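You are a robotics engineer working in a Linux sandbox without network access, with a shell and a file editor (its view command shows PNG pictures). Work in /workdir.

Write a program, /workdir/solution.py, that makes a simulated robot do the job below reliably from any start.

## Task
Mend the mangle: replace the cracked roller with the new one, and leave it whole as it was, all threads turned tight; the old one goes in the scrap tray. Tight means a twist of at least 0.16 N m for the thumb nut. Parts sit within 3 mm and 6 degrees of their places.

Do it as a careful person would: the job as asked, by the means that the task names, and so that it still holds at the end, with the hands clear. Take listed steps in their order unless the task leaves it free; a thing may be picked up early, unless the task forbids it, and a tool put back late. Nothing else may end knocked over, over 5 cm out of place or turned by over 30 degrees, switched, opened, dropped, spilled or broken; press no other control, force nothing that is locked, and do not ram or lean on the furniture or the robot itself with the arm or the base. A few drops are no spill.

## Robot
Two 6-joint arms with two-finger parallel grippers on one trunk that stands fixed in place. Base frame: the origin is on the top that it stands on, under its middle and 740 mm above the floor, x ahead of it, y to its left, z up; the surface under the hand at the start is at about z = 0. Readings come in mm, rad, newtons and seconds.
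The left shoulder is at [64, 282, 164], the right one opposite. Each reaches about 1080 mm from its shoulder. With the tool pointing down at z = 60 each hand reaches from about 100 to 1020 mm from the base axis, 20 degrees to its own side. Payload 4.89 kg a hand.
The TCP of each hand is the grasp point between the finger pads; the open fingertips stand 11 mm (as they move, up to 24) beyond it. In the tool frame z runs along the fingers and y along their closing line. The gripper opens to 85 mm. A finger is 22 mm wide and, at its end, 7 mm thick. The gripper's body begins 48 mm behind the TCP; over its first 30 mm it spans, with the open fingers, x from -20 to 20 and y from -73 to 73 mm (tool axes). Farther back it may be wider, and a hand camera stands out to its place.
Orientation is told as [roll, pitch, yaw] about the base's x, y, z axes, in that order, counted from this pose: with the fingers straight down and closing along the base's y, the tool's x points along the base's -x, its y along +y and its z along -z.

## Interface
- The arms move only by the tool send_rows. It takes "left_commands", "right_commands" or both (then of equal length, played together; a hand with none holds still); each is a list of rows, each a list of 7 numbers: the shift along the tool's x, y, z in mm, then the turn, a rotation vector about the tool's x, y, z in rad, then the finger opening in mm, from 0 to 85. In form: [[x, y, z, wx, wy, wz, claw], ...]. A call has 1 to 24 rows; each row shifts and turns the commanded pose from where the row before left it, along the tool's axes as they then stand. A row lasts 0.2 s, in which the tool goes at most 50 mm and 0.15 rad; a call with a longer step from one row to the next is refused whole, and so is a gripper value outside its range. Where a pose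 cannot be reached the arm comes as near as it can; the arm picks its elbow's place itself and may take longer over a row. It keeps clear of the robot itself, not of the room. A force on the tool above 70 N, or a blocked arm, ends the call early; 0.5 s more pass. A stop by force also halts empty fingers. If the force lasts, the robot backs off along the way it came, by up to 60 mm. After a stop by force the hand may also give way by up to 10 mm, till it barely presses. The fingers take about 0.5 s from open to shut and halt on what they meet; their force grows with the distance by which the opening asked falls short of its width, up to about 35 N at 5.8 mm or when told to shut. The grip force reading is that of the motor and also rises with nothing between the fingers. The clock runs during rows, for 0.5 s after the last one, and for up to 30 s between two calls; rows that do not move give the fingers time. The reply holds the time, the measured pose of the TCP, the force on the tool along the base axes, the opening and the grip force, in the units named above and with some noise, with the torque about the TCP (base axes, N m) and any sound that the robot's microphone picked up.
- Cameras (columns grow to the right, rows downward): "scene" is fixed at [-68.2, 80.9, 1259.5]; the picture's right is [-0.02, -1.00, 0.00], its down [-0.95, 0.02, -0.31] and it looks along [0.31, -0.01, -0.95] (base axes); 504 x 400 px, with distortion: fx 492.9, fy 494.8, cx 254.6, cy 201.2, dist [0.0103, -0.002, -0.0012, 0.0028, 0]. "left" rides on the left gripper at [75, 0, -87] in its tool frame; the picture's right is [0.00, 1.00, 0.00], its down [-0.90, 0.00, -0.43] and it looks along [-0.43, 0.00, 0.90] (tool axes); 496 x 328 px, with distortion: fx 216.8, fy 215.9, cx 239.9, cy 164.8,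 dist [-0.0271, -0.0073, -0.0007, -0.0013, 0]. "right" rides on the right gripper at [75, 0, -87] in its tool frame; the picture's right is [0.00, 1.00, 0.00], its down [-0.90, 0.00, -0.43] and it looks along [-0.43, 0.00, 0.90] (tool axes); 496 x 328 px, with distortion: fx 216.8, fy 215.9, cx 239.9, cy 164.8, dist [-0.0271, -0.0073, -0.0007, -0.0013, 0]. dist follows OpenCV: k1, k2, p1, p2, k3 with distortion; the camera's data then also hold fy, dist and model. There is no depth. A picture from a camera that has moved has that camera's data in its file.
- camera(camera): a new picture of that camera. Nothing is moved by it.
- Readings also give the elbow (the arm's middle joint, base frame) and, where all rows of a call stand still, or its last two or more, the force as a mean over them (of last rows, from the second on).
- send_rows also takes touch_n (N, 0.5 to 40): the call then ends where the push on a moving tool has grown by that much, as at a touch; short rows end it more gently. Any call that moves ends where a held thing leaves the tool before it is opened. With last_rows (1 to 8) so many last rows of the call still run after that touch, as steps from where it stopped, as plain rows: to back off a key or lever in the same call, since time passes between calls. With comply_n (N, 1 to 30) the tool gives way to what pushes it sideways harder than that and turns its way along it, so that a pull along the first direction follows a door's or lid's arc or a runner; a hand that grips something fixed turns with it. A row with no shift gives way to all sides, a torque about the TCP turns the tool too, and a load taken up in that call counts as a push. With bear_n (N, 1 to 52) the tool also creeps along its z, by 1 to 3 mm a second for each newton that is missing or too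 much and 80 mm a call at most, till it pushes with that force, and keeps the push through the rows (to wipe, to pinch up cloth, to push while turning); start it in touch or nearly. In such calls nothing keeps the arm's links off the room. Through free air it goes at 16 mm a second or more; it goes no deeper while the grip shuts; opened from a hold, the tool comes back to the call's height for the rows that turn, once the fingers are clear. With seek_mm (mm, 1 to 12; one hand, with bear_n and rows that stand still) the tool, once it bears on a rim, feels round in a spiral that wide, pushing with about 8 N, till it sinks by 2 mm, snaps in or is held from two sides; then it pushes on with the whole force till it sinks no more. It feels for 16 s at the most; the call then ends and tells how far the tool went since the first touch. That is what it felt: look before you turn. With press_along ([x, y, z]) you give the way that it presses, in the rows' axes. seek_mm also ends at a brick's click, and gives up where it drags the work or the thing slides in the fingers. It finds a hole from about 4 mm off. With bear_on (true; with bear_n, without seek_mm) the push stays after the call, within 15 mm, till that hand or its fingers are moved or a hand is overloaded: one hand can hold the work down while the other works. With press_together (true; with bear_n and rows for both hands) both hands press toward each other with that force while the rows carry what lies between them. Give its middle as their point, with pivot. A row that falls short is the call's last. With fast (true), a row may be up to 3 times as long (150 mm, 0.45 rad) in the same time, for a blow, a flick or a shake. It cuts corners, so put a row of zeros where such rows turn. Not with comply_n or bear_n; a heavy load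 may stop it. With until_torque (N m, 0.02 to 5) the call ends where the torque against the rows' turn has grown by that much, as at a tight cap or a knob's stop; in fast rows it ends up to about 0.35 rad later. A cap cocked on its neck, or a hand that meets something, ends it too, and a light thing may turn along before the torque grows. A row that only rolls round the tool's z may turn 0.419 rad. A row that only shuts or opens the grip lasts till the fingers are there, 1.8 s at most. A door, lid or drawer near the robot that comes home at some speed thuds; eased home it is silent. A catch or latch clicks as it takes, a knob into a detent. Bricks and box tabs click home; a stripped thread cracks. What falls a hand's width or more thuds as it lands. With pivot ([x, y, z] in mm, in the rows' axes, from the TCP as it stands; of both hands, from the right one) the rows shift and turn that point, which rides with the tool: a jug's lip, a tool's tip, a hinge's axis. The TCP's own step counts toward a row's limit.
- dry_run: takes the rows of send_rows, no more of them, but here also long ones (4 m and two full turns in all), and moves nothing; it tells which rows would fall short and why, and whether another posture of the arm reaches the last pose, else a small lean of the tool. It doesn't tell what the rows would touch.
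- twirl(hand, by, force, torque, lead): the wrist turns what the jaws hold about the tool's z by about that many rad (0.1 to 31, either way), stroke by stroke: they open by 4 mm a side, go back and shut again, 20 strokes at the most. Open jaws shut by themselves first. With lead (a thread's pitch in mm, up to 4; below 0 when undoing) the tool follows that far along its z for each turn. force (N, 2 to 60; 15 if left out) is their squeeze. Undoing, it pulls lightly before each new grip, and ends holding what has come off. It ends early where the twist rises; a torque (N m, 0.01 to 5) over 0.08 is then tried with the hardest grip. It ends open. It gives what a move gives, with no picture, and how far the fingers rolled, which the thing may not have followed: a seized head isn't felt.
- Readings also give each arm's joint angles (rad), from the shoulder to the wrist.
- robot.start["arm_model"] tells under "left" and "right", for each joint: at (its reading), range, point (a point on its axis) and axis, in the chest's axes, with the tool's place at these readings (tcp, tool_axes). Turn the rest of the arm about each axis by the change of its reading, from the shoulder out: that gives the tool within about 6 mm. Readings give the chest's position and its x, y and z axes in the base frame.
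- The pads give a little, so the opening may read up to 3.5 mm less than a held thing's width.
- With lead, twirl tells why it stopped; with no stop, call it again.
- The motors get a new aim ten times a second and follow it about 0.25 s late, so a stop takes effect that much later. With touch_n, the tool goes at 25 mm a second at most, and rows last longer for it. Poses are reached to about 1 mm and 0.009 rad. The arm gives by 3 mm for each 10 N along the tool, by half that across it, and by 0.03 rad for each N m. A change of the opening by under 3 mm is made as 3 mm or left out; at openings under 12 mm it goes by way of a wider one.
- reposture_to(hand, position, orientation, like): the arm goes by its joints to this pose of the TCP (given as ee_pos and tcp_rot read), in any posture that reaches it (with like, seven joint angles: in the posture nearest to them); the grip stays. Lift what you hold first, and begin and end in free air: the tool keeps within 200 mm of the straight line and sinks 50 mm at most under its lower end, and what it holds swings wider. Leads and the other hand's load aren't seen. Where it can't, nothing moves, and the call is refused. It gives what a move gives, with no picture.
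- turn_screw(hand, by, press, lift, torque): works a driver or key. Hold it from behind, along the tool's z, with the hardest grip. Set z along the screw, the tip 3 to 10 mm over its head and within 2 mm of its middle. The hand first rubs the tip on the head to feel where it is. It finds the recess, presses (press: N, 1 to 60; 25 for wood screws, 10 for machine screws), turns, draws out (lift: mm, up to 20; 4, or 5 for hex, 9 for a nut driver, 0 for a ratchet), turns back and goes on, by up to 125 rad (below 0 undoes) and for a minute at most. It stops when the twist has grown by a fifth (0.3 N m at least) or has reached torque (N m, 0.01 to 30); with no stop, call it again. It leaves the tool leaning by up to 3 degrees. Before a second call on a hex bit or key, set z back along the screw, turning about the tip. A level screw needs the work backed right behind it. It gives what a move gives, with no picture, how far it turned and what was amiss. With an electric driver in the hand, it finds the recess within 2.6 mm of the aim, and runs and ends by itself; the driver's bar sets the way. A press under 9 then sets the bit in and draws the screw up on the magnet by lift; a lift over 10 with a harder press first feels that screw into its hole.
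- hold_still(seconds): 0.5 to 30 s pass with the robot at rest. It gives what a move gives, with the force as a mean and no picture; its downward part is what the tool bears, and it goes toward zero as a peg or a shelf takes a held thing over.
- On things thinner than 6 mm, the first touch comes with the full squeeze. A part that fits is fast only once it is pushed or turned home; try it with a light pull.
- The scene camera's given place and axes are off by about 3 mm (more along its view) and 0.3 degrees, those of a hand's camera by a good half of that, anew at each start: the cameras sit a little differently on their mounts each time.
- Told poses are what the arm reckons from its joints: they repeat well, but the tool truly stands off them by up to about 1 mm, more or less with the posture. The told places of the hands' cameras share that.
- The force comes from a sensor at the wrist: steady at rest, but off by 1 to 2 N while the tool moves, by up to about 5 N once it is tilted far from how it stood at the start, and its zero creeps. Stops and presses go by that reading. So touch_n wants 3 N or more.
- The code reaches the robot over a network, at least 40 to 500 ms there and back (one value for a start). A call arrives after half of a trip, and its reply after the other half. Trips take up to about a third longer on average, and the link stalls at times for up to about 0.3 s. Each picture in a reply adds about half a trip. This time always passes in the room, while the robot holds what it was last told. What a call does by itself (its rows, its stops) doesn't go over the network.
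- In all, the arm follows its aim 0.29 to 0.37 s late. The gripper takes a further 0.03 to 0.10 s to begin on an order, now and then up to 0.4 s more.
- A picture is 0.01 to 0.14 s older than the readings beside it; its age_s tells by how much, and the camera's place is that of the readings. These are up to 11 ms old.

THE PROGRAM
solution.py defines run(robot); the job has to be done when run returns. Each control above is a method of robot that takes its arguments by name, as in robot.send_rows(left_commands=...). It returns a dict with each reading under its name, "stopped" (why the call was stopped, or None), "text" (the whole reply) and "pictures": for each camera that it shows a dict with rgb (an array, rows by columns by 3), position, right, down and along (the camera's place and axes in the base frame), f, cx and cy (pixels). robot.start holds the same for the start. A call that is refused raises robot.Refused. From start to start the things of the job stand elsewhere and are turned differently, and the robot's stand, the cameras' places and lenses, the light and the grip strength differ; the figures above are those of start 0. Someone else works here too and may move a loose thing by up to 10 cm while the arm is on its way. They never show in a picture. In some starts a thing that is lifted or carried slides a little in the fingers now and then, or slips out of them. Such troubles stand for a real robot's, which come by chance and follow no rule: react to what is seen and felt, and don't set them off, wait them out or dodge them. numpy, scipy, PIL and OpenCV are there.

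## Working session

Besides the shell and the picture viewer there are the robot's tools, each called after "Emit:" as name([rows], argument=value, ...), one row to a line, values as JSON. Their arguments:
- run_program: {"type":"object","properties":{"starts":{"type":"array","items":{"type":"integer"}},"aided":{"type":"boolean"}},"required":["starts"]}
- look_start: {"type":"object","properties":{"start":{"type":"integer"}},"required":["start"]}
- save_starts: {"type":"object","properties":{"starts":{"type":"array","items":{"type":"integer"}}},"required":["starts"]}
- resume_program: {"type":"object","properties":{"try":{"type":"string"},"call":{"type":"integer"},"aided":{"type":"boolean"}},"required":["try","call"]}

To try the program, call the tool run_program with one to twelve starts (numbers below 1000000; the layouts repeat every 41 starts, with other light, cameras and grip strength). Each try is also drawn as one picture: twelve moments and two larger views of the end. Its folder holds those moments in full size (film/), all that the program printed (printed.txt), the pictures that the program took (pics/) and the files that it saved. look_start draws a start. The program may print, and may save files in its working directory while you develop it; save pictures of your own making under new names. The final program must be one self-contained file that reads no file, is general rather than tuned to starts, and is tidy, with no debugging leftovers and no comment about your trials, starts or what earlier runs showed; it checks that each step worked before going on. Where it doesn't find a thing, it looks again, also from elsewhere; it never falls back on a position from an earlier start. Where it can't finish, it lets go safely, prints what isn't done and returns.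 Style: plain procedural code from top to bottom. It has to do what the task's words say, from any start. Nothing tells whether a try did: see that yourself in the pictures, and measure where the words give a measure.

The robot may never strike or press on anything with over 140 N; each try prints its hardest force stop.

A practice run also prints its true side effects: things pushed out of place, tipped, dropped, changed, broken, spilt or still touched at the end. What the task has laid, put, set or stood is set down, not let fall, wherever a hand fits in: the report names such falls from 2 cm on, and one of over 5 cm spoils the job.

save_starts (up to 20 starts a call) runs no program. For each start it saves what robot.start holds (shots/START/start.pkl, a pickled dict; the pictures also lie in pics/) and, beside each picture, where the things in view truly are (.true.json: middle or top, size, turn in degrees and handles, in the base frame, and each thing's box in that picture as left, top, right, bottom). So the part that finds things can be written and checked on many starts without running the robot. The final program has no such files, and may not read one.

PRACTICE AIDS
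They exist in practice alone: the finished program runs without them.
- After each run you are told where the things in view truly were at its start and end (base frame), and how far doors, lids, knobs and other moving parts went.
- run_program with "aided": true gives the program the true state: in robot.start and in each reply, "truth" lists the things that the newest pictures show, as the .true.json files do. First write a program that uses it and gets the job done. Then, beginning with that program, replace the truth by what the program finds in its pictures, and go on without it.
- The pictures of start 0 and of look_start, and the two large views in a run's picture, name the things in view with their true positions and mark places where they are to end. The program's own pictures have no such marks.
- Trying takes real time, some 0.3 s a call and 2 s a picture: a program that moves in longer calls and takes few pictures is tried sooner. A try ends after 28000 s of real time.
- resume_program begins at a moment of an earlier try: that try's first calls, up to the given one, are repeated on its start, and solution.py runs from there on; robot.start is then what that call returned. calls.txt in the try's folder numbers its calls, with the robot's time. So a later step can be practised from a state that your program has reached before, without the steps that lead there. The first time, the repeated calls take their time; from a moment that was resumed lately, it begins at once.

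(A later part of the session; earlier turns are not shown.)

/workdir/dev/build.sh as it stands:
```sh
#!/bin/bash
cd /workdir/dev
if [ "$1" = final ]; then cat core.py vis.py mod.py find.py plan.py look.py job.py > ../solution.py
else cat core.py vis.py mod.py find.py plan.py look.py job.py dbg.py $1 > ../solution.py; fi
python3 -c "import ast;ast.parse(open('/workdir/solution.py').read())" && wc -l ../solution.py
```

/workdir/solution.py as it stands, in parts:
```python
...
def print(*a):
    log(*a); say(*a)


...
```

```bash
cd /workdir/dev && cat look.py
```

```text
# ---------------------------------------------------------------- looking for things

def look(hand):
    picture = world['robot'].camera(camera=hand)['pictures'][hand]
    return make_view(picture, hand, measured(hand), reading(hand, 'opening'))


def tour(near):
    """Views from all over the table, beginning near a point."""
    stops = sorted(itertools.product((230, 430, 600), (-640, -320, 0, 320, 640)), key=lambda stop: apart(near, stop))
    for turned, (x, y) in itertools.product((False, True), stops):
        p, R = np.array([x, y, 400.0]), tool_axes(-np.copysign(PI / 2, y) * turned)
        for hand in HANDS[::-1] if y > 0 else HANDS:
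            if clearance(hand, p, R, 85, stack(known_boxes())) > 20 and travel(hand, p, R, 85):
                yield look(hand)
                break


def hiding(thing, floor=0.0):
    """Boxes for what could be taken for the thing, or stand in front of it."""
    boxes = known_boxes(thing['name'], 'the scrap tray', 'the cradle' if thing['kind'] == 'new roller' else '')
    boxes += [box(shoulder * (1, 1, 0.5), UPRIGHT, (140, 140, shoulder[2])) for shoulder in world['shoulder'].values()]
    return [(centre, R, half + 1.5) for centre, R, half in boxes if top((centre, R, half)) > floor + PLATE_TOP]


def make_out(thing, views, least, **where):
    """The pose at which a large thing's colour shows best. While it shows too little, more views are taken."""
    hidden = hiding(thing, where.get('floor', 0))
    found = [entry for view in views for entry in search(view, thing, hidden, **where)]
    more = tour(world['origin'])
    while not any(score > least for score, _ in found):
        view = next(more, None)
        if view is None:
            raise Stuck(f"{thing['name']} is not to be found")
        views.append(view)
        found = search(view, thing, hidden, **where)
    return max(found, key=lambda entry: entry[0])[1]


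def look_down_on(p, yaw, lowest_height=190, leeway=4):
    """A close view of a point, from where the hand has room and as little as may be stands in the way.

    The camera looks along yaw, give or take leeway eighths of a turn."""
    stacked = stack(known_boxes())
    screens = stack([solid for solid in known_boxes() if top(solid) > p[2] + 45] + world['fixed'][:1])
    options = []
    for hand, eighths, height, back in itertools.product(HANDS, range(-leeway, leeway + 1), (0, 70, 150), (0, 70, 140)):
        turn = yaw + eighths * PI / 4
        q, R = p + (lowest_height + height) * Z - back * heading(turn), tool_axes(turn)
        ray = np.c_[np.linspace(p + 12 * Z, q + R @ world['mount'][hand][0], 16), np.linspace(16, 4, 16)]
        cost = height / 30 + back / 30 + (0, 1.5, 0.7, 1.5)[eighths % 4] - min(gap(ray[1:], screens), 5)
        cost += abs(wrap(turn - bearing(-world['aim'][hand][1][:, 0]))) / 5 + 2 * (hand != world['main'])
        options.append((cost, hand, q, R))
    for _, hand, q, R in sorted(options, key=lambda option: option[0]):
        if q[0] > NEAREST_X and clearance(hand, q, R, 85, stacked) > 15 and travel(hand, q, R, 85):
            return look(hand)
    return None


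def ledges():
    """Boxes on which a small thing may come to lie: the mangle's plate, the tray's floor and the yoke."""
    p, R = world['tray']['pose']
    return [world['fixed'][0], box(np.r_[p[:2], 0], R, (272, 107, 2 * TRAY_FLOOR))] + [
        solids(thing)[0] for thing in world['things'] if thing['kind'] == 'yoke' and thing['at'] == 'seat']


def floor_under(p):
    return max([0] + [top((centre, R, half)) for centre, R, half in ledges()
                      if (np.abs((p - centre) @ R) < half)[:2].all() and top((centre, R, half)) < p[2] + 10])


def variants(thing, p, R):
    """Poses that the colours alone cannot tell apart."""
    if is_long(thing):
        return [(p + shift * R[:, 0], R) for shift in (0, -14, 14, -28, 28)]
    return [(p, R)] if abs(R[2, 2]) > 0.7 else [(p, R), (p, spin(PI * Z) @ R)]


def is_believed(view, thing, pose, share, score):
    """Whether enough of a thing was seen. A nut that shows its brass needs less outline; on its side it must."""
    p, R = pose
    outlined = share + max(score - 0.6, 0) / 2 > thing['share']
    if thing['kind'] != 'nut':
        return outlined
    brass = sample(shares(view, 'brass'), project(view, p + 0.7 * NUT['edges'][:, :3] @ R.T)).mean()
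    return (brass > 0.25 and share > 0.24) or (outlined and abs(R[2, 2]) > 0.7)


def which_way_up(views, nut, p):
    """The pose of a nut that lies flat: upside down if its boss shows."""
    boss = fit_pose(views, NUT_BOSS, (p, UPSIDE_DOWN), np.array([1, 1, 0, 0, 0, 0]), (2, 2))[1]
    return fit_thing(views, nut, (p, UPSIDE_DOWN if boss > 0.09 else UPRIGHT), 1, 0, 0, (2, 2))[0]


def sight(views, thing, near):
    """The pose near a point at which the thing's colours and outline fit close views best, or None."""
    floors = [0] + [top(ledge) for ledge in ledges()
                    if not is_long(thing) and gap(np.array([[*near[:2], top(ledge), 0]]), stack([ledge])) < 100]
    best, best_merit = None, 0.0
    for floor, view in itertools.product(floors, views):
        for score, rough in search(view, thing, hiding(thing, floor), near, 150 if len(views) == 1 else 30, floor):
            if score > 0.4 and (is_long(thing) or floor_under(rough[0]) == floor):
                for pose in variants(thing, *rough):
                    pose, share = fit_thing(views, thing, pose, 6, 6 * (thing['kind'] == 'new roller'), 0.3)
                    merit = share + 0.2 * score - apart(pose[0], near) / 2000
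                    if merit > best_merit and is_believed(view, thing, pose, share, score):
                        best, best_merit = pose, merit
    if best and thing['kind'] == 'nut' and abs(best[1][2, 2]) > 0.7:
        return which_way_up(views, thing, best[0])
    return best


def examine(thing, near):
    """Look closely for a thing near a point. A small one that is not as it was left is looked at from three sides."""
    left_at, before = thing['pose']
    aim, yaw, views = np.r_[near[:2], 10], bearing(before[:, 0]), []
    for _ in range(7):
        view = look_down_on(aim, yaw + len(views) * PI / 2, 100 if views else 190)
        pose = view and sight(views + [view], thing, aim)
        if not pose:
            return False
        p, R = pose
        views = views + [view] if apart(p, aim) < 15 else []
        as_left = np.linalg.norm(p - left_at) < 10 and min(R[2, 2], before[2, 2]) > 0.7
        if len(views) >= (1 if is_long(thing) or as_left else 3):
            if R[2, 2] > 0.7 and R[:, 0] @ before[:, 0] < 0:
                R = spin(Z * PI) @ R
            thing.update(pose=(p, R), views=views, at='perch' if floor_under(p) else 'table')
            return True
        aim, yaw = p, bearing(R[:, 0]) if is_long(thing) else yaw
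    return False


def sight_fallen(views, thing, near):
    """The pose at which a long thing, lying, leaning or back in its seat, fits views from several sides best."""
    layered = [(view, colour_layers(view, thing['colours'], world['room'])) for view in views]
    rough = [entry for view in views for entry in search(view, thing, hiding(thing), near, 450)[:1]]
    rough = [pose for score, pose in rough + search_leaning(layered, thing, near) if score > 0.35] + [thing['seat']]
    rolls = np.arange(4 if thing['kind'] == 'yoke' else 1) * PI / 4
    slack = np.array([8, 6, 6, 0.2 * (len(rolls) > 1), 0.06, 0.06])
    best, best_merit = None, thing['share'] + 0.17
    for (p, R), shift, roll in itertools.product(rough, (-12, 0, 12), rolls):
        (p, R), share = fit_pose(views, thing['model'], (p + shift * R[:, 0], R @ spin(roll * X)), slack)
        merit = share + 0.4 * colour_score(layered, thing['coloured'], R, np.array([[*p, 0, 0]]))[0]
        if merit > best_merit and is_possible(thing, (p, R)):
            best, best_merit = (p, R), merit
    return best


def trace(thing, near):
    """Look from four sides for a long thing that has fallen near a point, and may lean on something."""
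    for _ in range(3):
        views = [look_down_on(np.r_[near[:2], 60], world['yaw'] + (i + 0.5) * PI / 2, 250, 1) for i in range(4)]
        views = [view for view in views if view]
        pose = len(views) > 1 and sight_fallen(views, thing, near)
        if not pose:
            return False
        p, R = pose
        if np.linalg.norm(p - thing['seat'][0]) < 7:
            thing.update(pose=thing['seat'], at='seat')
            return True
        if apart(p, near) < 90:
            rest = ON_SIDE if thing['kind'] == 'yoke' and abs(R[2, 1]) > abs(R[2, 2]) else UPRIGHT
            axis, height = R[:, 0] * np.copysign(1, R[:, 0] @ thing['pose'][1][:, 0]), half_height(thing, rest)
            flat = p[2] < height + 3
            R = spin(Z * bearing(axis)) @ spin(-np.arcsin(axis[2]) * Y * (not flat)) @ rest
            thing.update(pose=(np.r_[p[:2], height] if flat else p, R), views=views, at='table' if flat else 'perch')
            return True
        near = p
    return False


def find(thing):
    """Find a loose thing: where it was last, else anywhere on the table."""
    last = thing['pose'][0]
    inspect = trace if is_long(thing) and thing['at'] != 'table' else examine
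    thing['at'] = None
    if inspect(thing, last):
        return
    seen = []
    for view in tour(last):
        for score, (p, _) in search(view, thing, hiding(thing))[:4]:
            if score > 0.45 and sum(apart(p, q) < 25 for q in seen) < 2:
                seen.append(p)
                if inspect(thing, p):
                    return
    raise Stuck(f"{thing['name']} is not to be found")


def look_round(fallen):
    """Look again at the loose parts that a fallen thing may have knocked."""
    for thing in world['things']:
        if thing is not fallen and thing['seat'] and thing['at'] == 'table':
            near = apart(thing['pose'][0], fallen['pose'][0]) < (thing['size'][0] + fallen['size'][0]) / 2 + 70
            if near and not examine(thing, thing['pose'][0]):
                thing['at'] = None


def find_tray():
    tray = world['tray']
    view = look_down_on(tray['pose'][0], bearing(tray['pose'][1][:, 1]), 300)
    tray['pose'] = make_out(tray, [view] if view else [], 0.5)


def find_rod(p):
    """A seated nut's middle, and the view from right above that shows it. While it is not seen, the search widens."""
    hand, R, wider = world['main'], tool_axes(world['yaw']), 0
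    for _ in range(6):
        if not travel(hand, p + (43.5 + wider) * Z, R, 46):
            break
        view = look(hand)
        starts = [p + (x, y, 0) for x in range(-8 - wider, 9 + wider, 4) for y in range(-16 - wider, 17 + wider, 4)]
        (q, _), share = max((fit_pose([view], NUT_DISC, (start, UPRIGHT), np.array([4, 4, 0, 0, 0, 0]))
                             for start in starts), key=lambda fit: fit[1])
        if share < 0.28:
            wider += 12
        elif apart(p, q) < 1.5 and not wider:
            return q, view
        else:
            p, wider = q, 0
    raise Stuck('a thumb nut is not to be seen on the mangle')


def place_mangle(first, second, crank_sides=(-1, 1)):
    """Set the mangle's frame from its two rods, with u pointing away from the robot."""
    world['origin'] = (first + second) / 2 * (1, 1, 0)
    world['yaw'] = bearing(second - first) % PI - PI / 2
    world['fixed'] = mangle_boxes(crank_sides) + world['room']


def survey_room():
    """Look over the table with both hands, and note the walls at its far and left edges. Returns the views."""
    views = []
    for hand in HANDS[::-1]:
        if not travel(hand, *ready_pose(hand), 85):
            raise Stuck('the table cannot be surveyed')
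        picture = world['robot'].camera(camera=hand)['pictures'][hand]
        calibrate(hand, picture)
        views.append(make_view(picture, hand, measured(hand), 85))
        world['tint'][hand] = table_tint(views[-1])
    world['table'] = table_bounds(views)
    far, left = world['table'][1]
    world['room'] += [box((far + 50, 0, 500), UPRIGHT, (100, 3000, 1000)),
                      box((0, left + 50, 500), UPRIGHT, (3000, 100, 1000))]
    return views


def survey_mangle(views):
    """Find the mangle by its plate and its yoke, then exactly by its nuts. Returns the places of the nuts."""
    p = make_out(dict(KINDS['plate'], name='the mangle'), views, 0.3)[0]
    yoke = dict(KINDS['yoke'], name='the yoke', rests=(UPRIGHT,))
    p, R = make_out(yoke, views, 0.6, near=p, radius=70, floor=YOKE_Z - 8)
    place_mangle(p - ROD_V * R[:, 0], p + ROD_V * R[:, 0])
    room = {hand: min(clearance(hand, on_mangle(0, v, 260), tool_axes(0), 46, stack(world['room']))
                      for v in (-ROD_V, 0, ROD_V)) for hand in HANDS}
    world['main'] = 'right' if room['right'] > min(room['left'], 24) else 'left'
    views += filter(None, [look_down_on(p, world['yaw'], 210)])
    rough = [pose for view in views for score, pose in search(view, yoke, (), p, 50, YOKE_Z - 8) if score > 0.5]
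    p, R = max((fit_thing(views, yoke, pose, 6, 0, 0.05) for pose in rough + [(p, R)]), key=lambda fit: fit[1])[0]
    world['room'] += leaflet_boxes(views)
    place_mangle(p - ROD_V * R[:, 0], p + ROD_V * R[:, 0])

    right, right_view = find_rod(on_mangle(0, -ROD_V, NUT_Z))
    left, left_view = find_rod(right + 2 * ROD_V * heading(world['yaw'] + PI / 2))
    if abs(apart(right, left) - 2 * ROD_V) > 3:
        raise Stuck('the thumb nuts do not stand as on this mangle')
    place_mangle(right, left)
    crank = [side for side, view in ((-1, right_view), (1, left_view))
             if sample(shares(view, 'green'), project(view, on_mangle(0, side * 160, 88))) > 0.5]
    place_mangle(right, left, crank or (-1, 1))
    return right, left


def survey():
    """Find the table, the mangle and what stands round it. Returns the things by name."""
    views = survey_room()
    rods = survey_mangle(views)
    across, along = spin(Z * world['yaw']), spin(Z * (world['yaw'] + PI / 2))
    for side, word, rod in zip((-1, 1), ('right', 'left'), rods):
        add_thing('nut', f'the {word} nut', (np.r_[rod[:2], LOOSE_NUT_Z], across))
        add_thing('block', f'the {word} block', (on_mangle(0, side * BLOCK_V, BLOCK_Z), along * (side, side, 1)))
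    add_thing('yoke', 'the yoke', (on_mangle(0, 0, YOKE_Z), along))
    old = add_thing('old roller', 'the cracked roller', (on_mangle(0, 0, ROLLER_Z), along))
    world['tray'], new = add_thing('tray', 'the scrap tray'), add_thing('new roller', 'the new roller')
    for thing in (world['tray'], new):
        thing.update(pose=make_out(thing, views, 0.62), at='table')
    new['seat'] = old['seat']
    cradle = add_thing('cradle', 'the cradle')
    found = [entry for view in views for entry in search(view, cradle, hiding(cradle)) if entry[0] > 0.7]
    if found:
        cradle.update(pose=max(found, key=lambda entry: entry[0])[1], at='table')
    return {thing['name']: thing for thing in world['things']}
```

```bash
cd /workdir/dev && cat job.py dbg.py lg.sh; ls ../runs
```

```text
# ---------------------------------------------------------------- taking and setting down

def lift(grasp):
    """Lift a gripped thing into the open, a leaning one by its lower end first. Returns whether it came free."""
    hand, thing = grasp['hand'], grasp['thing']
    (p, R), axis = world['aim'][hand], thing['pose'][1][:, 0]
    slope = np.clip(axis[2], -0.15, 0.15) * is_long(thing)
    raised, eased = p + abs(slope) * thing['size'][0] / 2 * Z, spin(slope * heading(bearing(axis) + PI / 2)) @ R
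    shifts = [ORIGIN] + grasp['way'] if abs(slope) > 0.02 else grasp['way']
    if all(move(hand, raised + shift, eased, step=5, touch_n=25) for shift in shifts):
        return True
    move(hand, p, R, step=5, touch_n=8)
    return False


def take(grasp):
    """Grip a thing and lift it into the open. Returns whether it is held."""
    thing, hand, p, R = grasp['thing'], grasp['hand'], grasp['p'], grasp['R']
    slanted = R[2, 2] > -0.99
    if not (travel(hand, p - (110 if slanted else 45) * R[:, 2], R, grasp['jaw'])
            and move_exactly(hand, p - 45 * R[:, 2], R, within=0.8)):
        return False
    if thing['at'] != 'seat':
        view = look(hand)
        pose = fit_thing([view] + thing['views'], thing, thing['pose'], 3, 3 * is_long(thing), 0.1, (5, 4, 3, 2, 2))[0]
        pose, share = fit_thing([view], thing, pose, 0.5, 0, 0.01, (2, 2))
        if share < (0.2 if pose[1][2, 2] > 0.7 else 0.14):
            return False
        turned = np.eye(3) if thing['kind'] == 'nut' else pose[1] @ thing['pose'][1].T
        p, R = pose[0] + turned @ (p - thing['pose'][0]), turned @ R
        thing['pose'] = pose
        move_exactly(hand, p - 45 * R[:, 2], R, within=0.8)
    above = p - 45 * R[:, 2]
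    if not move(hand, p, step=5, touch_n=7):
        if np.linalg.norm(measured(hand)[0] - p) > 4:
            move(hand, above, step=15)
            return False
        move(hand, measured(hand)[0] + 3 * Z)
    set_jaw(hand, 0)
    if abs(reading(hand, 'opening') + 0.7 - grasp['width']) < 4.5:
        p, R = measured(hand)
        was_at, thing['at'] = thing['at'], None
        sag = (grasp['p'][2] - p[2]) * R[2] * (was_at == 'seat')
        world['load'] = dict(grasp, offset=(grasp['offset'] + sag) * (1, 0, 1))
        if lift(grasp):
            return True
        world['load'], thing['at'] = None, was_at
    set_jaw(hand, grasp['jaw'])
    move(hand, above, step=15)
    return False


def check_hold(hand):
    """Measure how the thing sits between the fingers now."""
    load = world['load']
    thing, (p, R), view = load['thing'], measured(hand), look(hand)
    slack = np.array([1.5, 0.3, 4, 0, 0.05, 0.01] if is_long(thing) else [2, 0.3, 4, 0, 0.005, 0.005])
    (q, Q), share = max((fit_pose([view], thing['model'], (p + R @ load['offset'] - slide * Z, R @ load['turn']), slack)
                         for slide in (0, -5, 5, 10, 15, 20)), key=lambda fit: fit[1])
    if share > 0.3:
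        load['offset'] = (q - p) @ R - thing['bias']
        if is_long(thing):
            load['turn'] = R.T @ Q


def held_centre(hand):
    p, R = measured(hand)
    return p + R @ world['load']['offset']


def fit_in(hand, centre, R):
    """Lower the held thing into its seat. Returns whether it has come down all the way."""
    load = world['load']
    for attempt, (du, dv) in enumerate([(0, 0), (0, 0), (1, 0), (-1, 0), (0, 1), (0, -1)]):
        check_hold(hand)
        tool = R @ load['turn'].T
        p = centre + 1.2 * (du * R[:, 1] + dv * R[:, 0]) - tool @ load['offset']
        above = p + load['thing']['free'] * Z
        move_exactly(hand, above, tool)
        move(hand, p - 6 * Z, step=5, touch_n=8 + 2 * attempt)
        if touched():
            if held_centre(hand)[2] - centre[2] > 2.5:
                check_hold(hand)
            if held_centre(hand)[2] - centre[2] > 2.5:
                send(hand, still_rows(0), bear_n=10, seek_mm=4)
            if abs(held_centre(hand)[2] - centre[2]) < 3:
                return True
        move(hand, world['aim'][hand][0] * (1, 1, 0) + above * Z, step=10)
    return False


def lay_down(hand, centre, R):
    """Lower the held thing until it is borne. Returns whether that was at the height expected."""
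    load = world['load']
    p = centre - R @ load['level'].T @ load['offset']
    move(hand, p - 8 * Z, step=4, touch_n=5)
    slid_far = reading(hand, 'opening') < load['width'] - 6
    if touched() and measured(hand)[0][2] - p[2] < (30 if slid_far else 20):
        return True
    world['blocked'].append(box(centre, R, load['thing']['size']))
    move(hand, p + 60 * Z, step=15)
    return False


def release(hand, at):
    load, world['load'] = world['load'], None
    p, R = measured(hand)
    thing = load['thing']
    thing.update(at=at, pose=thing['seat'] if at == 'seat' else (p + R @ load['offset'], R @ load['level']))
    set_jaw(hand, load['jaw'])
    move(hand, p - 45 * R[:, 2], step=15)


def put(hand, goal):
    """Set the held thing down at its goal or, failing that, on the table."""
    load = world['load']
    thing = load['thing']
    for goal in (goal, 'table', 'table', 'table'):
        place = choose_place(hand, load, goal, places_for(thing, goal))
        if place:
            centre, R = place[1]
            tool = R @ load['level'].T
            hover = thing['free'] + 12 if goal == 'seat' else 40
            if not travel(hand, centre - tool @ load['offset'] + hover * Z, tool):
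                world['blocked'].append(box(centre, R, thing['size']))
            elif (fit_in if goal == 'seat' else lay_down)(hand, centre, R):
                release(hand, goal)
                return
    raise Stuck(f"there is no place for {thing['name']}")


def note_drop():
    """Let what has slipped out come to rest, and note where to look for it."""
    load, world['load'] = world['load'], None
    thing, hand = load['thing'], load['hand']
    p, R = measured(hand)
    centre, seat = p + R @ load['offset'], thing['seat'][0]
    if not is_long(thing) and apart(centre, seat) < 60 and centre[2] > seat[2] - 10:
        thing.update(at='seat', pose=thing['seat'])
    else:
        thing.update(at=None, pose=(centre, R @ load['level']))
    world['robot'].hold_still(seconds=4)
    set_jaw(hand, load['jaw'])
    move(hand, p - 30 * R[:, 2], step=15)


def lies_in_tray(roller):
    (p, R), (centre, axes) = roller['pose'], world['tray']['pose']
    ends = (np.array([p - 110 * R[:, 0], p + 110 * R[:, 0]]) - centre) @ axes
    return (np.abs(ends) < (138, 50, 20)).all()


def bring(thing, goal):
    """Take a thing from wherever it is to its 'seat', the 'tray' or a free place on the 'table'."""
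    failed = []
    for _ in range(12):
        was_at = thing['at']
        if was_at != 'seat':
            find(thing)
        if was_at is None:
            look_round(thing)
        if goal == 'tray':
            find_tray()
        in_tray = goal == 'tray' and lies_in_tray(thing)
        if thing['at'] == goal == 'table' or (in_tray and was_at == 'tray'):
            return
        grasp = plan(thing, goal, failed) or plan(thing, 'table', failed)
        if in_tray and (failed or grasp is None):
            return
        if grasp is None:
            raise Stuck(f"{thing['name']} lies where it cannot be taken")
        try:
            if take(grasp):
                failed = []
                put(grasp['hand'], grasp['goal'])
                if thing['at'] == goal != 'tray':
                    return
            else:
                failed.append(grasp)
                if len(failed) > 1:
                    thing['at'] = None
        except Dropped:
            note_drop()
    raise Stuck(f"{thing['name']} could not be brought to the {goal}")


# ---------------------------------------------------------------- the threads

def go_to_nut(nut, height):
    """Put the open fingers round a nut on its rod."""
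    hand, p = world['main'], np.r_[nut['seat'][0][:2], height + nut['grip']]
    if not (travel(hand, p + 25 * Z, tool_axes(world['yaw']), 46) and move(hand, p, step=5, touch_n=7)):
        raise Stuck(f"{nut['name']} cannot be reached")
    return hand


def regrip(hand, nut, roll, height):
    """Open, roll the wrist to this angle, and grip the nut again squarely on its rod."""
    send(hand, still_rows(40, 1) + roll_rows(roll - wrist_roll(hand), 40) + still_rows(40))
    world['aim'][hand] = measured(hand)
    upright = tool_axes(bearing(-measured(hand)[1][:, 0]))
    move_exactly(hand, np.r_[nut['seat'][0][:2], height + nut['grip']], upright, within=0.9)
    idle = force(hand)
    set_jaw(hand, 0)
    if not 24 < reading(hand, 'opening') < 33:
        raise Stuck(f"{nut['name']} is not on its rod")
    return idle


def leave_nut(hand):
    send(hand, still_rows(46) + roll_rows(np.clip(wrist_roll(hand), -2.5, 2.5) - wrist_roll(hand), 46))
    move(hand, world['aim'][hand][0] + 25 * Z, step=15)


def unscrew(nut):
    """Turn a nut back, stroke by stroke, until it follows a light pull."""
    hand, height, stroke = go_to_nut(nut, NUT_Z), NUT_Z, 5.8
    rise = stroke / (2 * PI) * THREAD_PITCH
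    for _ in range(14):
        idle = regrip(hand, nut, stroke / 2, height)
        send(hand, roll_rows(-stroke, 0, -rise) + [[0, 0, -2.5, 0, 0, 0, 0]] + still_rows(0, 3))
        free = idle[2] - force(hand)[2] < 2.5
        send(hand, [[0, 0, 2.5, 0, 0, 0, 0]])
        height = min(height + rise, LOOSE_NUT_Z)
        if free and height > LOOSE_NUT_Z - 2:
            leave_nut(hand)
            return
    raise Stuck(f"{nut['name']} does not come off its thread")


def twist_home(hand, nut):
    """Turn a seated nut on in small steps until it stands fast. Returns the greatest twist that it bore."""
    if wrist_roll(hand) > 1.4:
        regrip(hand, nut, wrist_roll(hand) - PI, NUT_Z)
    send(hand, roll_rows(-0.02, 0) + still_rows(0))
    idle, greatest = reading(hand, 'ft_torque')[2], 0.0
    for _ in range(60):
        send(hand, roll_rows(0.025, 0) + still_rows(0, 1))
        greatest = max(greatest, reading(hand, 'ft_torque')[2] - max(idle, 0))
        if greatest > FINAL_TWIST:
            break
    return greatest


def tighten(nut):
    """Run a loose nut down its thread and turn it tight. Returns the twist reached."""
    hand, height, stroke = go_to_nut(nut, LOOSE_NUT_Z), LOOSE_NUT_Z, 1.75 * PI
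    fall = stroke / (2 * PI) * THREAD_PITCH
    for count in range(16):
        regrip(hand, nut, -2.9, height)
        rows = [[0, 0, 1.0 * (count == 0), 0, 0, 0, 0]] + roll_rows(stroke, 0, fall)
        if not send(hand, rows, until_torque=0.15):
            twist = twist_home(hand, nut)
            if twist > 1.5 * TIGHT_TWIST:
                leave_nut(hand)
                if count < 3:
                    raise Stuck(f"{nut['name']} stands fast too high on its rod")
                return twist
        height = max(height - fall, NUT_Z)
    raise Stuck(f"{nut['name']} does not turn tight")


# ---------------------------------------------------------------- the job

def let_go():
    """Set down what is held, as gently as can be, and take the hands away."""
    hand = world['load'] and world['load']['hand']
    try:
        if hand:
            put(hand, 'table')
    except Stuck:
        move(hand, world['aim'][hand][0] * (1, 1, 0), step=5, touch_n=5)
        release(hand, 'table')
    for hand in HANDS:
        if world['aim'][hand][0][2] < 300:
            move(hand, world['aim'][hand][0] + 40 * Z, jaw=max(world['jaw'][hand], 46), step=10)
            move(hand, np.r_[world['aim'][hand][0][:2], 400])


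def begin(robot):
    world.update(robot=robot, reply=robot.start, main=HANDS[0], busy=None, load=None, bumps=0)
    world.update(things=[], blocked=[], origin=300 * X)
    world['aim'] = {hand: measured(hand) for hand in HANDS}
    world['jaw'] = {hand: 85 for hand in HANDS}
    world['mount'], world['tint'] = {hand: CAMERA_MOUNT for hand in HANDS}, {}
    world['shoulder'] = {hand: np.add(robot.start['chest position'], robot.start['arm_model'][hand]['point'][0])
                         for hand in HANDS}
    world['feet'] = np.array([(*world['shoulder'][hand][:2], z, 78) for hand in HANDS for z in (0, 50, 100, 160)])
    world['resting'] = {hand: arm_posture(hand, *standby_pose(hand))[2] for hand in HANDS}
    world['fixed'] = world['room'] = [box(*solid) for solid in MAST]


def run(robot):
    begin(robot)
    nuts, blocks = ['the right nut', 'the left nut'], ['the right block', 'the left block']
    steps = [step for nut in nuts for step in ((nut, 'unscrewed'), (nut, 'table'))]
    steps += [(name, 'table') for name in ['the yoke'] + blocks] + [('the cracked roller', 'tray')]
    steps += [(name, 'seat') for name in ['the new roller'] + blocks + ['the yoke']]
    steps += [step for nut in nuts for step in ((nut, 'seat'), (nut, 'tightened'))]
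    try:
        for hand in sorted(HANDS, key=lambda hand: abs(world['aim'][hand][0][1])):
            move(hand, *ready_pose(hand), 85)
        for hand in HANDS:
            move(hand, *standby_pose(hand))
        things = survey()
        while steps:
            name, goal = steps[0]
            if goal == 'unscrewed':
                unscrew(things[name])
            elif goal == 'tightened':
                print(f'{name} is tight at {tighten(things[name]):.2f} N m')
            else:
                bring(things[name], goal)
            steps.pop(0)
        for hand in HANDS:
            stand_by(hand)
        print('The mangle is mended.')
    except (Stuck, robot.Refused) as trouble:
        print(f'Stopped: {trouble}. Not done: ' + ', '.join(f'{name} ({goal})' for name, goal in steps))
        try:
            let_go()
        except (Stuck, Dropped, robot.Refused) as trouble:
            print(f'The hands could not be cleared: {trouble}')


# ======== debugging wrappers (never in the final file)
import pickle, time, traceback, functools
np.set_printoptions(suppress=True, linewidth=200, precision=1)
DBG = {'n': 0, 'truth': None, 'last': {}}
say = print
TRUE_NAME = {'nut': 'thumb nut', 'block': 'bearing block', 'yoke': 'yoke bar', 'old roller': 'cracked roller', 'new roller': 'new roller', 'tray': 'scrap tray', 'cradle': 'roller cradle'}


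def log(*a):
    with open('log.txt', 'a') as f: say(f"{world['reply']['t']:.0f}", *a, file=f)


def print(*a):
    log(*a); say(*a)


def state(hand):
    r = world['reply']; h = hand
    return f"{h[0]} {r[h+'_ee_pos']} {r[h+'_tcp_rot']} F{force(h).round(1).tolist()} T{r[h+'_ft_torque']} op {r[h+'_opening']} " + ' '.join(l for l in r['text'].split('\n') if 'heard' in l)


class Spy:
    def __init__(s, robot): s.r = robot
    def __getattr__(s, n): return getattr(s.r, n)
    def camera(s, camera):
        r = s.r.camera(camera=camera); DBG['n'] += 1; DBG['truth'] = r.get('truth')
        tag = '-'.join(f.name for f in traceback.extract_stack()[-6:-1] if f.name not in ('look', 'inner', 'look_down_on', '_look'))[-40:]
        pickle.dump((dict(r['pictures'][camera]), r.get('truth'), {k: v for k, v in world['reply'].items() if k not in ('pictures', 'truth', 'text', 'arm_model')}), open(f"p{DBG['n']:03d}_{tag.split('-')[-1].replace('_', '')}_{camera}.pkl", 'wb'))
        return r


def true_near(thing, p):
    c = [t for t in DBG['truth'] or [] if t['name'] == TRUE_NAME.get(thing['kind'])]
    return min(c, key=lambda t: np.linalg.norm(np.array(t['centre']) - p)) if c else None


def versus(thing, pose):
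    t = true_near(thing, pose[0])
    s = f"{pose[0]} yaw {np.degrees(bearing(pose[1][:, 0])):.1f} z {pose[1][:, 2].round(1)}"
    return s + (f" | err {pose[0] - t['centre']} tyaw {t['yaw']} tilt {t['tilt']}" if t else ' | no truth')


def wrap_with(name, after=None, before=None):
    f = globals()[name]
    def inner(*a, **k):
        if before: before(*a, **k)
        t0 = time.process_time(); r = f(*a, **k); DBG['dt'] = time.process_time() - t0
        if after: after(r, *a, **k)
        return r
    globals()[name] = inner


def _send(r, hand, rows, **o):
    if not r or o.get('seek_mm') or 'heard' in world['reply']['text']:
        log('  STOP' if not r else '  note', o, (world['reply']['stopped'] or 'none')[:90], state(hand))
        if not world['reply']['stopped'] and not r: log('   TEXT', ' / '.join(l for l in world['reply']['text'].split('\n') if not l.startswith(('left_', 'right_', 'chest', 't:')))[:300])


def _plan(g, thing, goal, failed):
    if not g: log('plan', thing['name'], goal, 'NONE', f"{DBG['dt']:.1f}s"); return
    e = Rotation.from_matrix(g['R'] @ np.diag([-1., 1, -1])).as_euler('xyz', degrees=True)
    log('plan', thing['name'], goal, g['hand'], g['p'], e, 'jaw', round(g['jaw']), 'off', g['offset'], 'way', [w.round().tolist() for w in g['way']], f"{DBG['dt']:.1f}s")


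def _hold(r, hand):
    l = world['load']; p, R = measured(hand); t = true_near(l['thing'], p)
    log(f"  hold p{DBG['n']}", l['thing']['kind'], l['offset'], 'tilt', np.degrees(Rotation.from_matrix(l['level'].T @ l['turn']).as_rotvec()), 'err', (l['offset'] - (t['centre'] - p) @ R) if t else None)


wrap_with('send', _send)
wrap_with('plan', _plan)
wrap_with('check_hold', _hold)
wrap_with('sight', lambda r, views, thing, near: log(f"  sight p{DBG['n']} x{len(views)}", thing['name'], near, '->', versus(thing, r) if r else f'None {true_near(thing, near)}', f"{DBG['dt']:.1f}s"))
wrap_with('trace', lambda r, thing, near: log(f"  trace p{DBG['n']}", thing['name'], near, '->', versus(thing, thing['pose']) + ' ' + thing['at'] + f" axis {thing['pose'][1][:, 0].round(2).tolist()}" if r else f'None {true_near(thing, near)}', f"{DBG['dt']:.1f}s"))
wrap_with('make_out', lambda r, thing, *a, **k: log(f"  make_out p{DBG['n']}", thing['name'], versus(thing, r)))
wrap_with('find_rod', lambda r, p: log(f"  rod p{DBG['n']}", p, '->', r[0]))
wrap_with('take', lambda r, g: log(f"  take p{DBG['n']}", r, versus(g['thing'], g['thing']['pose']) if g['thing']['pose'] is not g['thing']['seat'] else '', state(g['hand'])))
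wrap_with('route', lambda r, hand, s, g, jaw: (r is None or len(r) > 2 or DBG['dt'] > 1.5) and log('  route', hand, s[0], g[0], r and [q[0] for q in r], f"{DBG['dt']:.1f}s"))
wrap_with('fit_in', lambda r, hand, c, R: log('  fit_in', r, held_centre(hand) - c))
wrap_with('lay_down', lambda r, hand, c, R: log('  lay_down', r, c, held_centre(hand) - c))
wrap_with('bring', before=lambda t, g: log('== bring', t['name'], g))
wrap_with('unscrew', lambda r, n: log('== unscrewed', n['name']))
wrap_with('regrip', lambda r, hand, nut, roll, h: log('  regrip', round(h, 1), r, state(hand)))
wrap_with('twist_home', lambda r, hand, nut: log('  twist', r, state(hand)))
wrap_with('note_drop', before=lambda: (log('DROPPED', world['load']['thing']['name'], state(world['load']['hand'])), say('DROPPED', world['load']['thing']['name'])))
wrap_with('survey', lambda r: log('survey', world['origin'], round(world['yaw'], 4), world['main'], 'table', world['table'].tolist(), 'crank', world['fixed'][3][0], 'room', [b[0] for b in world['room']], {n: t['pose'] and t['pose'][0] for n, t in r.items() if t['at'] != 'seat'}))
_run = run


def run(robot):
    try: _run(Spy(robot))
    except Exception:
        log(traceback.format_exc()); say(traceback.format_exc()[-900:])
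#!/bin/bash
# lg.sh dir from-time [to-time]
grep -v regrip /workdir/runs/$1/log.txt | awk -v a=$2 -v b=${3:-99999} '$1+0>=a && $1+0<=b' | sed -e "s/stopped in row [0-9]* (right hand): //; s/the force on the tool changed by as much as was asked; the *r* *//; s/'name': //; s/'size': \[[^]]*\], //; s/\.0\([],]\)/\1/g; s/  */ /g; s/the //g" | sed -e "s,force on tool changed by as much as was asked; r ,,; s, T\[[^]]*\],," | cut -c1-${W:-190}
002_start1
005_start0
006_start0
007_start0
008_start0
009_start0
010_start0
011_start0
012_start0
015_start1
015_start14
015_start33
015_start5
016_start10
016_start11
016_start12
016_start13
016_start15
016_start17
016_start19
016_start2
016_start3
016_start4
016_start6
016_start8
017_start0
017_start32
017_start39
018_start1
018_start14
018_start30
018_start32
018_start33
018_start37
018_start39
018_start4
018_start40
018_start5
018_start7
018_start9
019_start10
019_start11
019_start12
019_start13
019_start15
019_start16
019_start17
019_start2
019_start20
019_start3
019_start6
019_start8
020_start0
020_start10
020_start12
020_start13
020_start15
020_start18
020_start2
020_start21
020_start25
020_start3
020_start6
020_start8
021_start0
021_start10
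021_start12
021_start13
021_start15
021_start18
021_start2
021_start21
021_start25
021_start3
021_start6
021_start8
022_start60
022_start63
022_start64
022_start65
022_start67
022_start68
022_start69
022_start70
022_start72
022_start75
022_start76
022_start77
023_start102
023_start112
023_start114
023_start69
023_start83
023_start86
023_start87
023_start89
023_start91
023_start93
023_start96
023_start98
024_start200
024_start201
024_start202
024_start203
024_start204
024_start205
024_start206
024_start207
024_start208
024_start209
024_start210
024_start211
025_start205
025_start206
025_start212
025_start213
025_start214
025_start215
025_start216
025_start217
025_start218
025_start219
025_start220
025_start221
```

```bash
cd /workdir/dev && W=230 ./lg.sh 024_start208 670 740; echo; W=230 ./lg.sh 025_start212 655 720; echo; W=230 ./lg.sh 025_start217 655 720
```

```text
672 STOP {'touch_n': 8} [298.7, 0.4, 218.7] [0, 0, 1.578] F[-1.3, -1.1, 1.9] op 32.0 
672 fit_in True [ 0.6 0.5 -0. ]
674 == bring right nut seat
682 sight p25 x1 right nut [ 410.4 -199.8 10. ] -> [ 410.6 -200.3 8. ] yaw 0.0 z [0. 0. 1.] | err [-1.4 -0.3 0. ] tyaw -114.0 tilt 0 0.4s
682 plan right nut seat right [ 410.6 -200.3 26.5] [ 0. 0. 180.] jaw 45 off [ 0. 0. 18.5] way [[0, 0, 45]] 0.0s
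698 take p26 False [ 411.4 -199.9 8. ] yaw 180.0 z [0. 0. 1.] | err [-0.6 0.1 0. ] tyaw -114.0 tilt 0 r [411.5, -200.5, 72] [0, -0.003, 3.142] F[-1.2, -0.5, 0.8] op 45.2 
701 sight p27 x1 right nut [ 411.4 -199.9 10. ] -> [ 434.5 -107.5 8. ] yaw -0.0 z [0. 0. 1.] | err [-0.5 -0.5 0. ] tyaw -111.0 tilt 0 0.4s
706 sight p28 x1 right nut [ 434.5 -107.5 8. ] -> [ 433.7 -107.2 8. ] yaw -0.0 z [0. 0. 1.] | err [-1.3 -0.2 0. ] tyaw -111.0 tilt 0 0.4s
712 sight p29 x2 right nut [ 433.7 -107.2 8. ] -> [ 434.6 -107.1 8. ] yaw -0.0 z [0. 0. 1.] | err [-0.4 -0.1 0. ] tyaw -111.0 tilt 0 0.7s
718 sight p30 x3 right nut [ 434.6 -107.1 8. ] -> [ 434.5 -107.1 8. ] yaw -0.0 z [0. 0. 1.] | err [-0.5 -0.1 0. ] tyaw -111.0 tilt 0 1.2s
718 plan right nut seat right [ 434.5 -107.1 26.5] [ 0. 0. 180.] jaw 45 off [ 0. 0. 18.5] way [[0, 0, 45]] 0.0s
733 take p31 True [ 434.3 -107. 8. ] yaw -180.0 z [0. 0. 1.] | err [-0.7 0. 0. ] tyaw -111.0 tilt 0 r [433.9, -106.1, 71.7] [-0.002, -0.005, -3.142] F[-1, -0.3, -0.1] op 27.5 

657 == bring right nut seat
664 sight p25 x1 right nut [ 230.1 -148.6 10. ] -> [ 230.8 -148.6 8. ] yaw -0.0 z [0. 0. 1.] | err [-0.2 0.4 0. ] tyaw 39.0 tilt 0 0.3s
664 plan right nut seat right [ 230.8 -148.6 26.5] [ 0. 0. -0.] jaw 45 off [ 0. 0. 18.5] way [[0, 0, 45]] 0.0s
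679 take p26 False [ 230.4 -148.7 8. ] yaw -0.0 z [0. 0. 1.] | err [-0.6 0.3 0. ] tyaw 39.0 tilt 0 r [230.2, -147.5, 72.1] [0, -0.002, 0.007] F[0.8, -0.3, -0.4] op 45.2 
683 sight p27 x1 right nut [ 230.4 -148.7 10. ] -> [ 184.4 -182.6 8. ] yaw -0.0 z [0. 0. 1.] | err [-0.6 0.4 0. ] tyaw 36.0 tilt 0 0.3s
687 sight p28 x1 right nut [ 184.4 -182.6 8. ] -> [ 184.6 -182.6 8. ] yaw -0.0 z [0. 0. 1.] | err [-0.4 0.4 0. ] tyaw 36.0 tilt 0 0.3s
693 sight p29 x2 right nut [ 184.6 -182.6 8. ] -> [ 184.2 -182.6 8. ] yaw 0.0 z [0. 0. 1.] | err [-0.8 0.4 0. ] tyaw 36.0 tilt 0 0.6s
700 sight p30 x3 right nut [ 184.2 -182.6 8. ] -> [ 184.2 -182.7 8. ] yaw 0.0 z [0. 0. 1.] | err [-0.8 0.3 0. ] tyaw 36.0 tilt 0 1.0s
700 plan right nut seat right [ 184.2 -182.7 26.5] [0. 0. 0.] jaw 45 off [ 0. 0. 18.5] way [[0, 0, 45]] 0.0s
719 take p31 True [ 184.1 -182.8 8. ] yaw -0.0 z [0. 0. 1.] | err [-0.9 0.2 0. ] tyaw 36.0 tilt 0 r [183.6, -182.5, 71.2] [0, 0, -0.002] F[0.4, -1.5, -1.5] op 29.6 

657 STOP {'touch_n': 8} [347.4, -49.9, 219.6] [0, -0.002, 1.569] F[0.1, -2.1, 0.7] op 32.0 
657 fit_in True [-0.4 -0. 0.2]
659 == bring right nut seat
665 sight p24 x1 right nut [ 470.7 -247.5 10. ] -> [ 470.2 -246.7 8. ] yaw 0.0 z [0. 0. 1.] | err [-0.8 1.3 0. ] tyaw 69.0 tilt 0 0.3s
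665 plan right nut seat right [ 470.2 -246.7 26.5] [0. 0. 0.] jaw 45 off [ 0. 0. 18.5] way [[0, 0, 45]] 0.0s
680 take p25 False [ 470.3 -247.5 8. ] yaw 0.0 z [0. 0. 1.] | err [-0.7 0.5 0. ] tyaw 69.0 tilt 0 r [470.1, -247.6, 71.7] [0.002, 0, 0.002] F[0.5, -1.9, -0.3] op 44.9 
683 sight p26 x1 right nut [ 470.3 -247.5 10. ] -> [ 565.5 -242.3 8. ] yaw -0.0 z [0. 0. 1.] | err [-0.5 0.7 0. ] tyaw 68.0 tilt 0 0.3s
688 sight p27 x1 right nut [ 565.5 -242.3 8. ] -> [ 565.9 -242.8 8. ] yaw 0.0 z [0. 0. 1.] | err [-0.1 0.2 0. ] tyaw 68.0 tilt 0 0.3s
694 sight p28 x2 right nut [ 565.9 -242.8 8. ] -> [ 565.7 -243.3 8. ] yaw -0.0 z [0. 0. 1.] | err [-0.3 -0.3 0. ] tyaw 68.0 tilt 0 0.5s
700 sight p29 x3 right nut [ 565.7 -243.3 8. ] -> [ 565.7 -243.2 8. ] yaw 0.0 z [0. 0. 1.] | err [-0.3 -0.2 0. ] tyaw 68.0 tilt 0 0.9s
700 plan right nut seat right [ 565.7 -243.2 26.5] [0. 0. 0.] jaw 45 off [ 0. 0. 18.5] way [[0, 0, 45]] 0.0s
716 take p30 True [ 565.7 -243.3 8. ] yaw 0.0 z [0. 0. 1.] | err [-0.3 -0.3 0. ] tyaw 68.0 tilt 0 r [564.8, -244.2, 71.5] [0.003, 0.003, 0.002] F[0.6, -2, -0.7] op 27.5 
```

```bash
cd /workdir/dev && cat t23.py | head -80; ls ../runs/025_start212 | tail -40
```

```text
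exec(open('t20.py').read().split("if __name__")[0])
import json
TN={'yoke':'yoke bar','cracked roller':'cracked roller','new roller':'new roller'}
KN={'yoke':'yoke','cracked roller':'old roller','new roller':'new roller'}
def rebuild(d):
    cal(d); L=open(d+'/log.txt').read(); m=re.search(r'survey \[(.*?)\].*table (\[\[.*?\]\])',L)
    o=np.array(m[1].split(),float); world['table']=np.array(eval(m[2])); far,left=world['table'][1]
    world['room']=[box(*s) for s in MAST]+[box((far+50,0,500),UPRIGHT,(100,3000,1000)),box((0,left+50,500),UPRIGHT,(3000,100,1000))]
    world['room']+=leaflet_boxes([load_view(f) for f in sorted(glob.glob(d+'/p00[123]_survey*'))])
    place_mangle(o-ROD_V*Y,o+ROD_V*Y,(-1,)); world['things']=[]
    world['shoulder']={'left':np.array([60,420,164.]),'right':np.array([60,-420,164.])}
    return L
def cases():
    for d in sorted(glob.glob('/workdir/runs/020*')):
        L=open(d+'/log.txt').read()
        for m in re.finditer(r'trace p(\d+) the (yoke|cracked roller|new roller)',L):
            k=int(m[1]); fs=[]
            while k>0 and glob.glob(f'{d}/p{k:03d}_*')[0].split('_')[-2] in('trace','<listcomp>') and len(fs)<12: fs.insert(0,glob.glob(f'{d}/p{k:03d}_*')[0]); k-=1
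            for i in range(0,len(fs)-3,4): yield d,m[2],fs[i:i+4]
def true_fit(views,th,t):
    c=np.array(t['centre'],float); best=None
    for yaw in np.radians(t['yaw'])+np.array([0,-.15,.15]):
      for sl in ((0,) if c[2]<22 and th['kind']!='yoke' or c[2]<10 else (-.7,-.35,-0.1,0,0.1,.35,.7)):
        for rest in th['rests']:
            f=fit_pose(views,th['model'],(c,spin(Z*yaw)@spin(Y*sl)@rest),np.array([1,1,1,0,.1,.1]))
            if best is None or f[1]>best[1]: best=f
    return best
if __name__=='__main__':
  last=None; out=[]
  for d,name,fs in cases():
    if d!=last: rebuild(d); last=d
    views=[load_view(f) for f in fs]; th=dict(KINDS[KN[name]],kind=KN[name],name=name)
    t=[x for v in views for x in v['truth'] if x['name']==TN[name]]
    near=np.mean([v['tool'][0] for v in views],axis=0)
    if not t: print(d[-7:],fs[0][-26:-18],name,'no truth'); continue
    (p,R),share=true_fit(views,th,t[-1])
    lay=[(v,colour_layers(v,th['colours'],())) for v in views]
    pl=np.array([[*p,-np.arcsin(R[2,0]),bearing(R[:,0])]])
    cs=[colour_score([l],th.get('coloured',th['size']),UPRIGHT,pl)[0] for l in lay]
    print(d[-7:],os.path.basename(fs[0])[:4],name[:5],p.round(),f'sl {R[2,0]:.2f} off {apart(p,near):.0f} share {share:.2f}',np.round([fit_pose([v],th['model'],(p,R),np.zeros(6),(2,))[1] for v in views],2),'col',np.round(cs,2))
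film.png
log.txt
p001_surveyroom_left.pkl
p002_surveyroom_right.pkl
p003_surveymangle_right.pkl
p004_findrod_right.pkl
p005_findrod_right.pkl
p006_findtray_right.pkl
p007_trace_right.pkl
p008_trace_right.pkl
p009_trace_right.pkl
p010_trace_right.pkl
p011_findtray_right.pkl
p012_examine_right.pkl
p013_take_right.pkl
p014_checkhold_right.pkl
p015_examine_right.pkl
p016_take_right.pkl
p017_checkhold_right.pkl
p018_examine_right.pkl
p019_take_right.pkl
p020_checkhold_right.pkl
p021_examine_right.pkl
p022_take_right.pkl
p023_checkhold_right.pkl
p024_checkhold_right.pkl
p025_examine_right.pkl
p026_take_right.pkl
p027_examine_right.pkl
p028_examine_right.pkl
p029_examine_right.pkl
p030_examine_right.pkl
p031_take_right.pkl
p032_checkhold_right.pkl
p033_examine_right.pkl
p034_take_right.pkl
p035_checkhold_right.pkl
pics
printed.txt
solution.py
```

```bash
cd /workdir/dev && ./build.sh final && python3 - <<'E'
import ast,re,collections
src=open('/workdir/solution.py').read()
t=ast.parse(src)
tops=[]
for n in t.body:
    if isinstance(n,(ast.FunctionDef,ast.ClassDef)): tops.append(n.name)
    elif isinstance(n,ast.Assign):
        for x in ast.walk(n.targets[0]):
            if isinstance(x,ast.Name): tops.append(x.id)
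    elif isinstance(n,(ast.Import,ast.ImportFrom)):
        tops+= [a.asname or a.name for a in n.names]
loads=collections.Counter(x.id for x in ast.walk(t) if isinstance(x,ast.Name) and isinstance(x.ctx,ast.Load))
print('unused top',[n for n in tops if not loads[n]])
print('dups',[n for n,c in collections.Counter(tops).items() if c>1])
import builtins
for f in t.body:
    if isinstance(f,ast.FunctionDef):
        st={x.id for x in ast.walk(f) if isinstance(x,ast.Name) and isinstance(x.ctx,ast.Store)}|{a.arg for x in ast.walk(f) if isinstance(x,ast.arguments) for a in x.args+([x.vararg] if x.vararg else [])+([x.kwarg] if x.kwarg else [])}|{h.name for h in ast.walk(f) if isinstance(h,ast.ExceptHandler) and h.name}
        ld={x.id for x in ast.walk(f) if isinstance(x,ast.Name) and isinstance(x.ctx,ast.Load)}
        un=st-ld-{'_'}
        sh=st&(set(tops)|set(dir(builtins))-{'_'})
        und=ld-st-set(tops)-set(dir(builtins))
        if un or sh or und: print(f.name,'unused',un,'shadow',sh,'undefined',und)
keys=collections.Counter(re.findall(r"\['([a-z ]+)'\]",src))
print([k for k,c in keys.items() if c==1])
print(max(map(len,src.split('\n'))))
print([l for l in src.split('\n') if '#' in l and not l.startswith('# ---')])
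E
```

```text
1581 ../solution.py
unused top ['run']
dups ['KINDS']
arm_posture unused set() shadow {'lift'} undefined set()
make_view unused set() shadow {'corners'} undefined set()
line unused set() shadow {'spacing'} undefined set()
shape unused set() shadow {'solids'} undefined set()
match_edges unused set() shadow {'top'} undefined set()
colour_score unused set() shadow {'top'} undefined set()
['f', 'cx', 'fy', 'cy', 'dist', 'solids', 'rests', 'laid', 'plate', 'yoke', 'right', 'left', 'views', 'bias', 'goal', 'chest position', 'point', 'the new roller']
120
["# The mangle's frame: u across it, v along its rollers, z up from the table. Heights are those of the parts' middles.", "# Colours relative to the table's: log(R/G), log(G/B), log(brightness).", "# The robot's own mast and its foot, and the place of a camera on its hand.", "# Straight pieces of the open gripper's outline, as its own camera sees them (tool axes, one side).", '# Each part in its own axes, from its middle: x is the way that lies along the rollers, z is up.', '# size: the box that holds it, coloured: the part of that box that shows its colours; rests: the ways it may lie;', '# turns: how many headings are tried; share: how much of its outline must be seen to believe it;', "# grip: the TCP's height over its middle; free: the lift that takes it clear of its seat.", '# The pitches, rolls and shifts along a thing that a grasp may have, either way.']
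```

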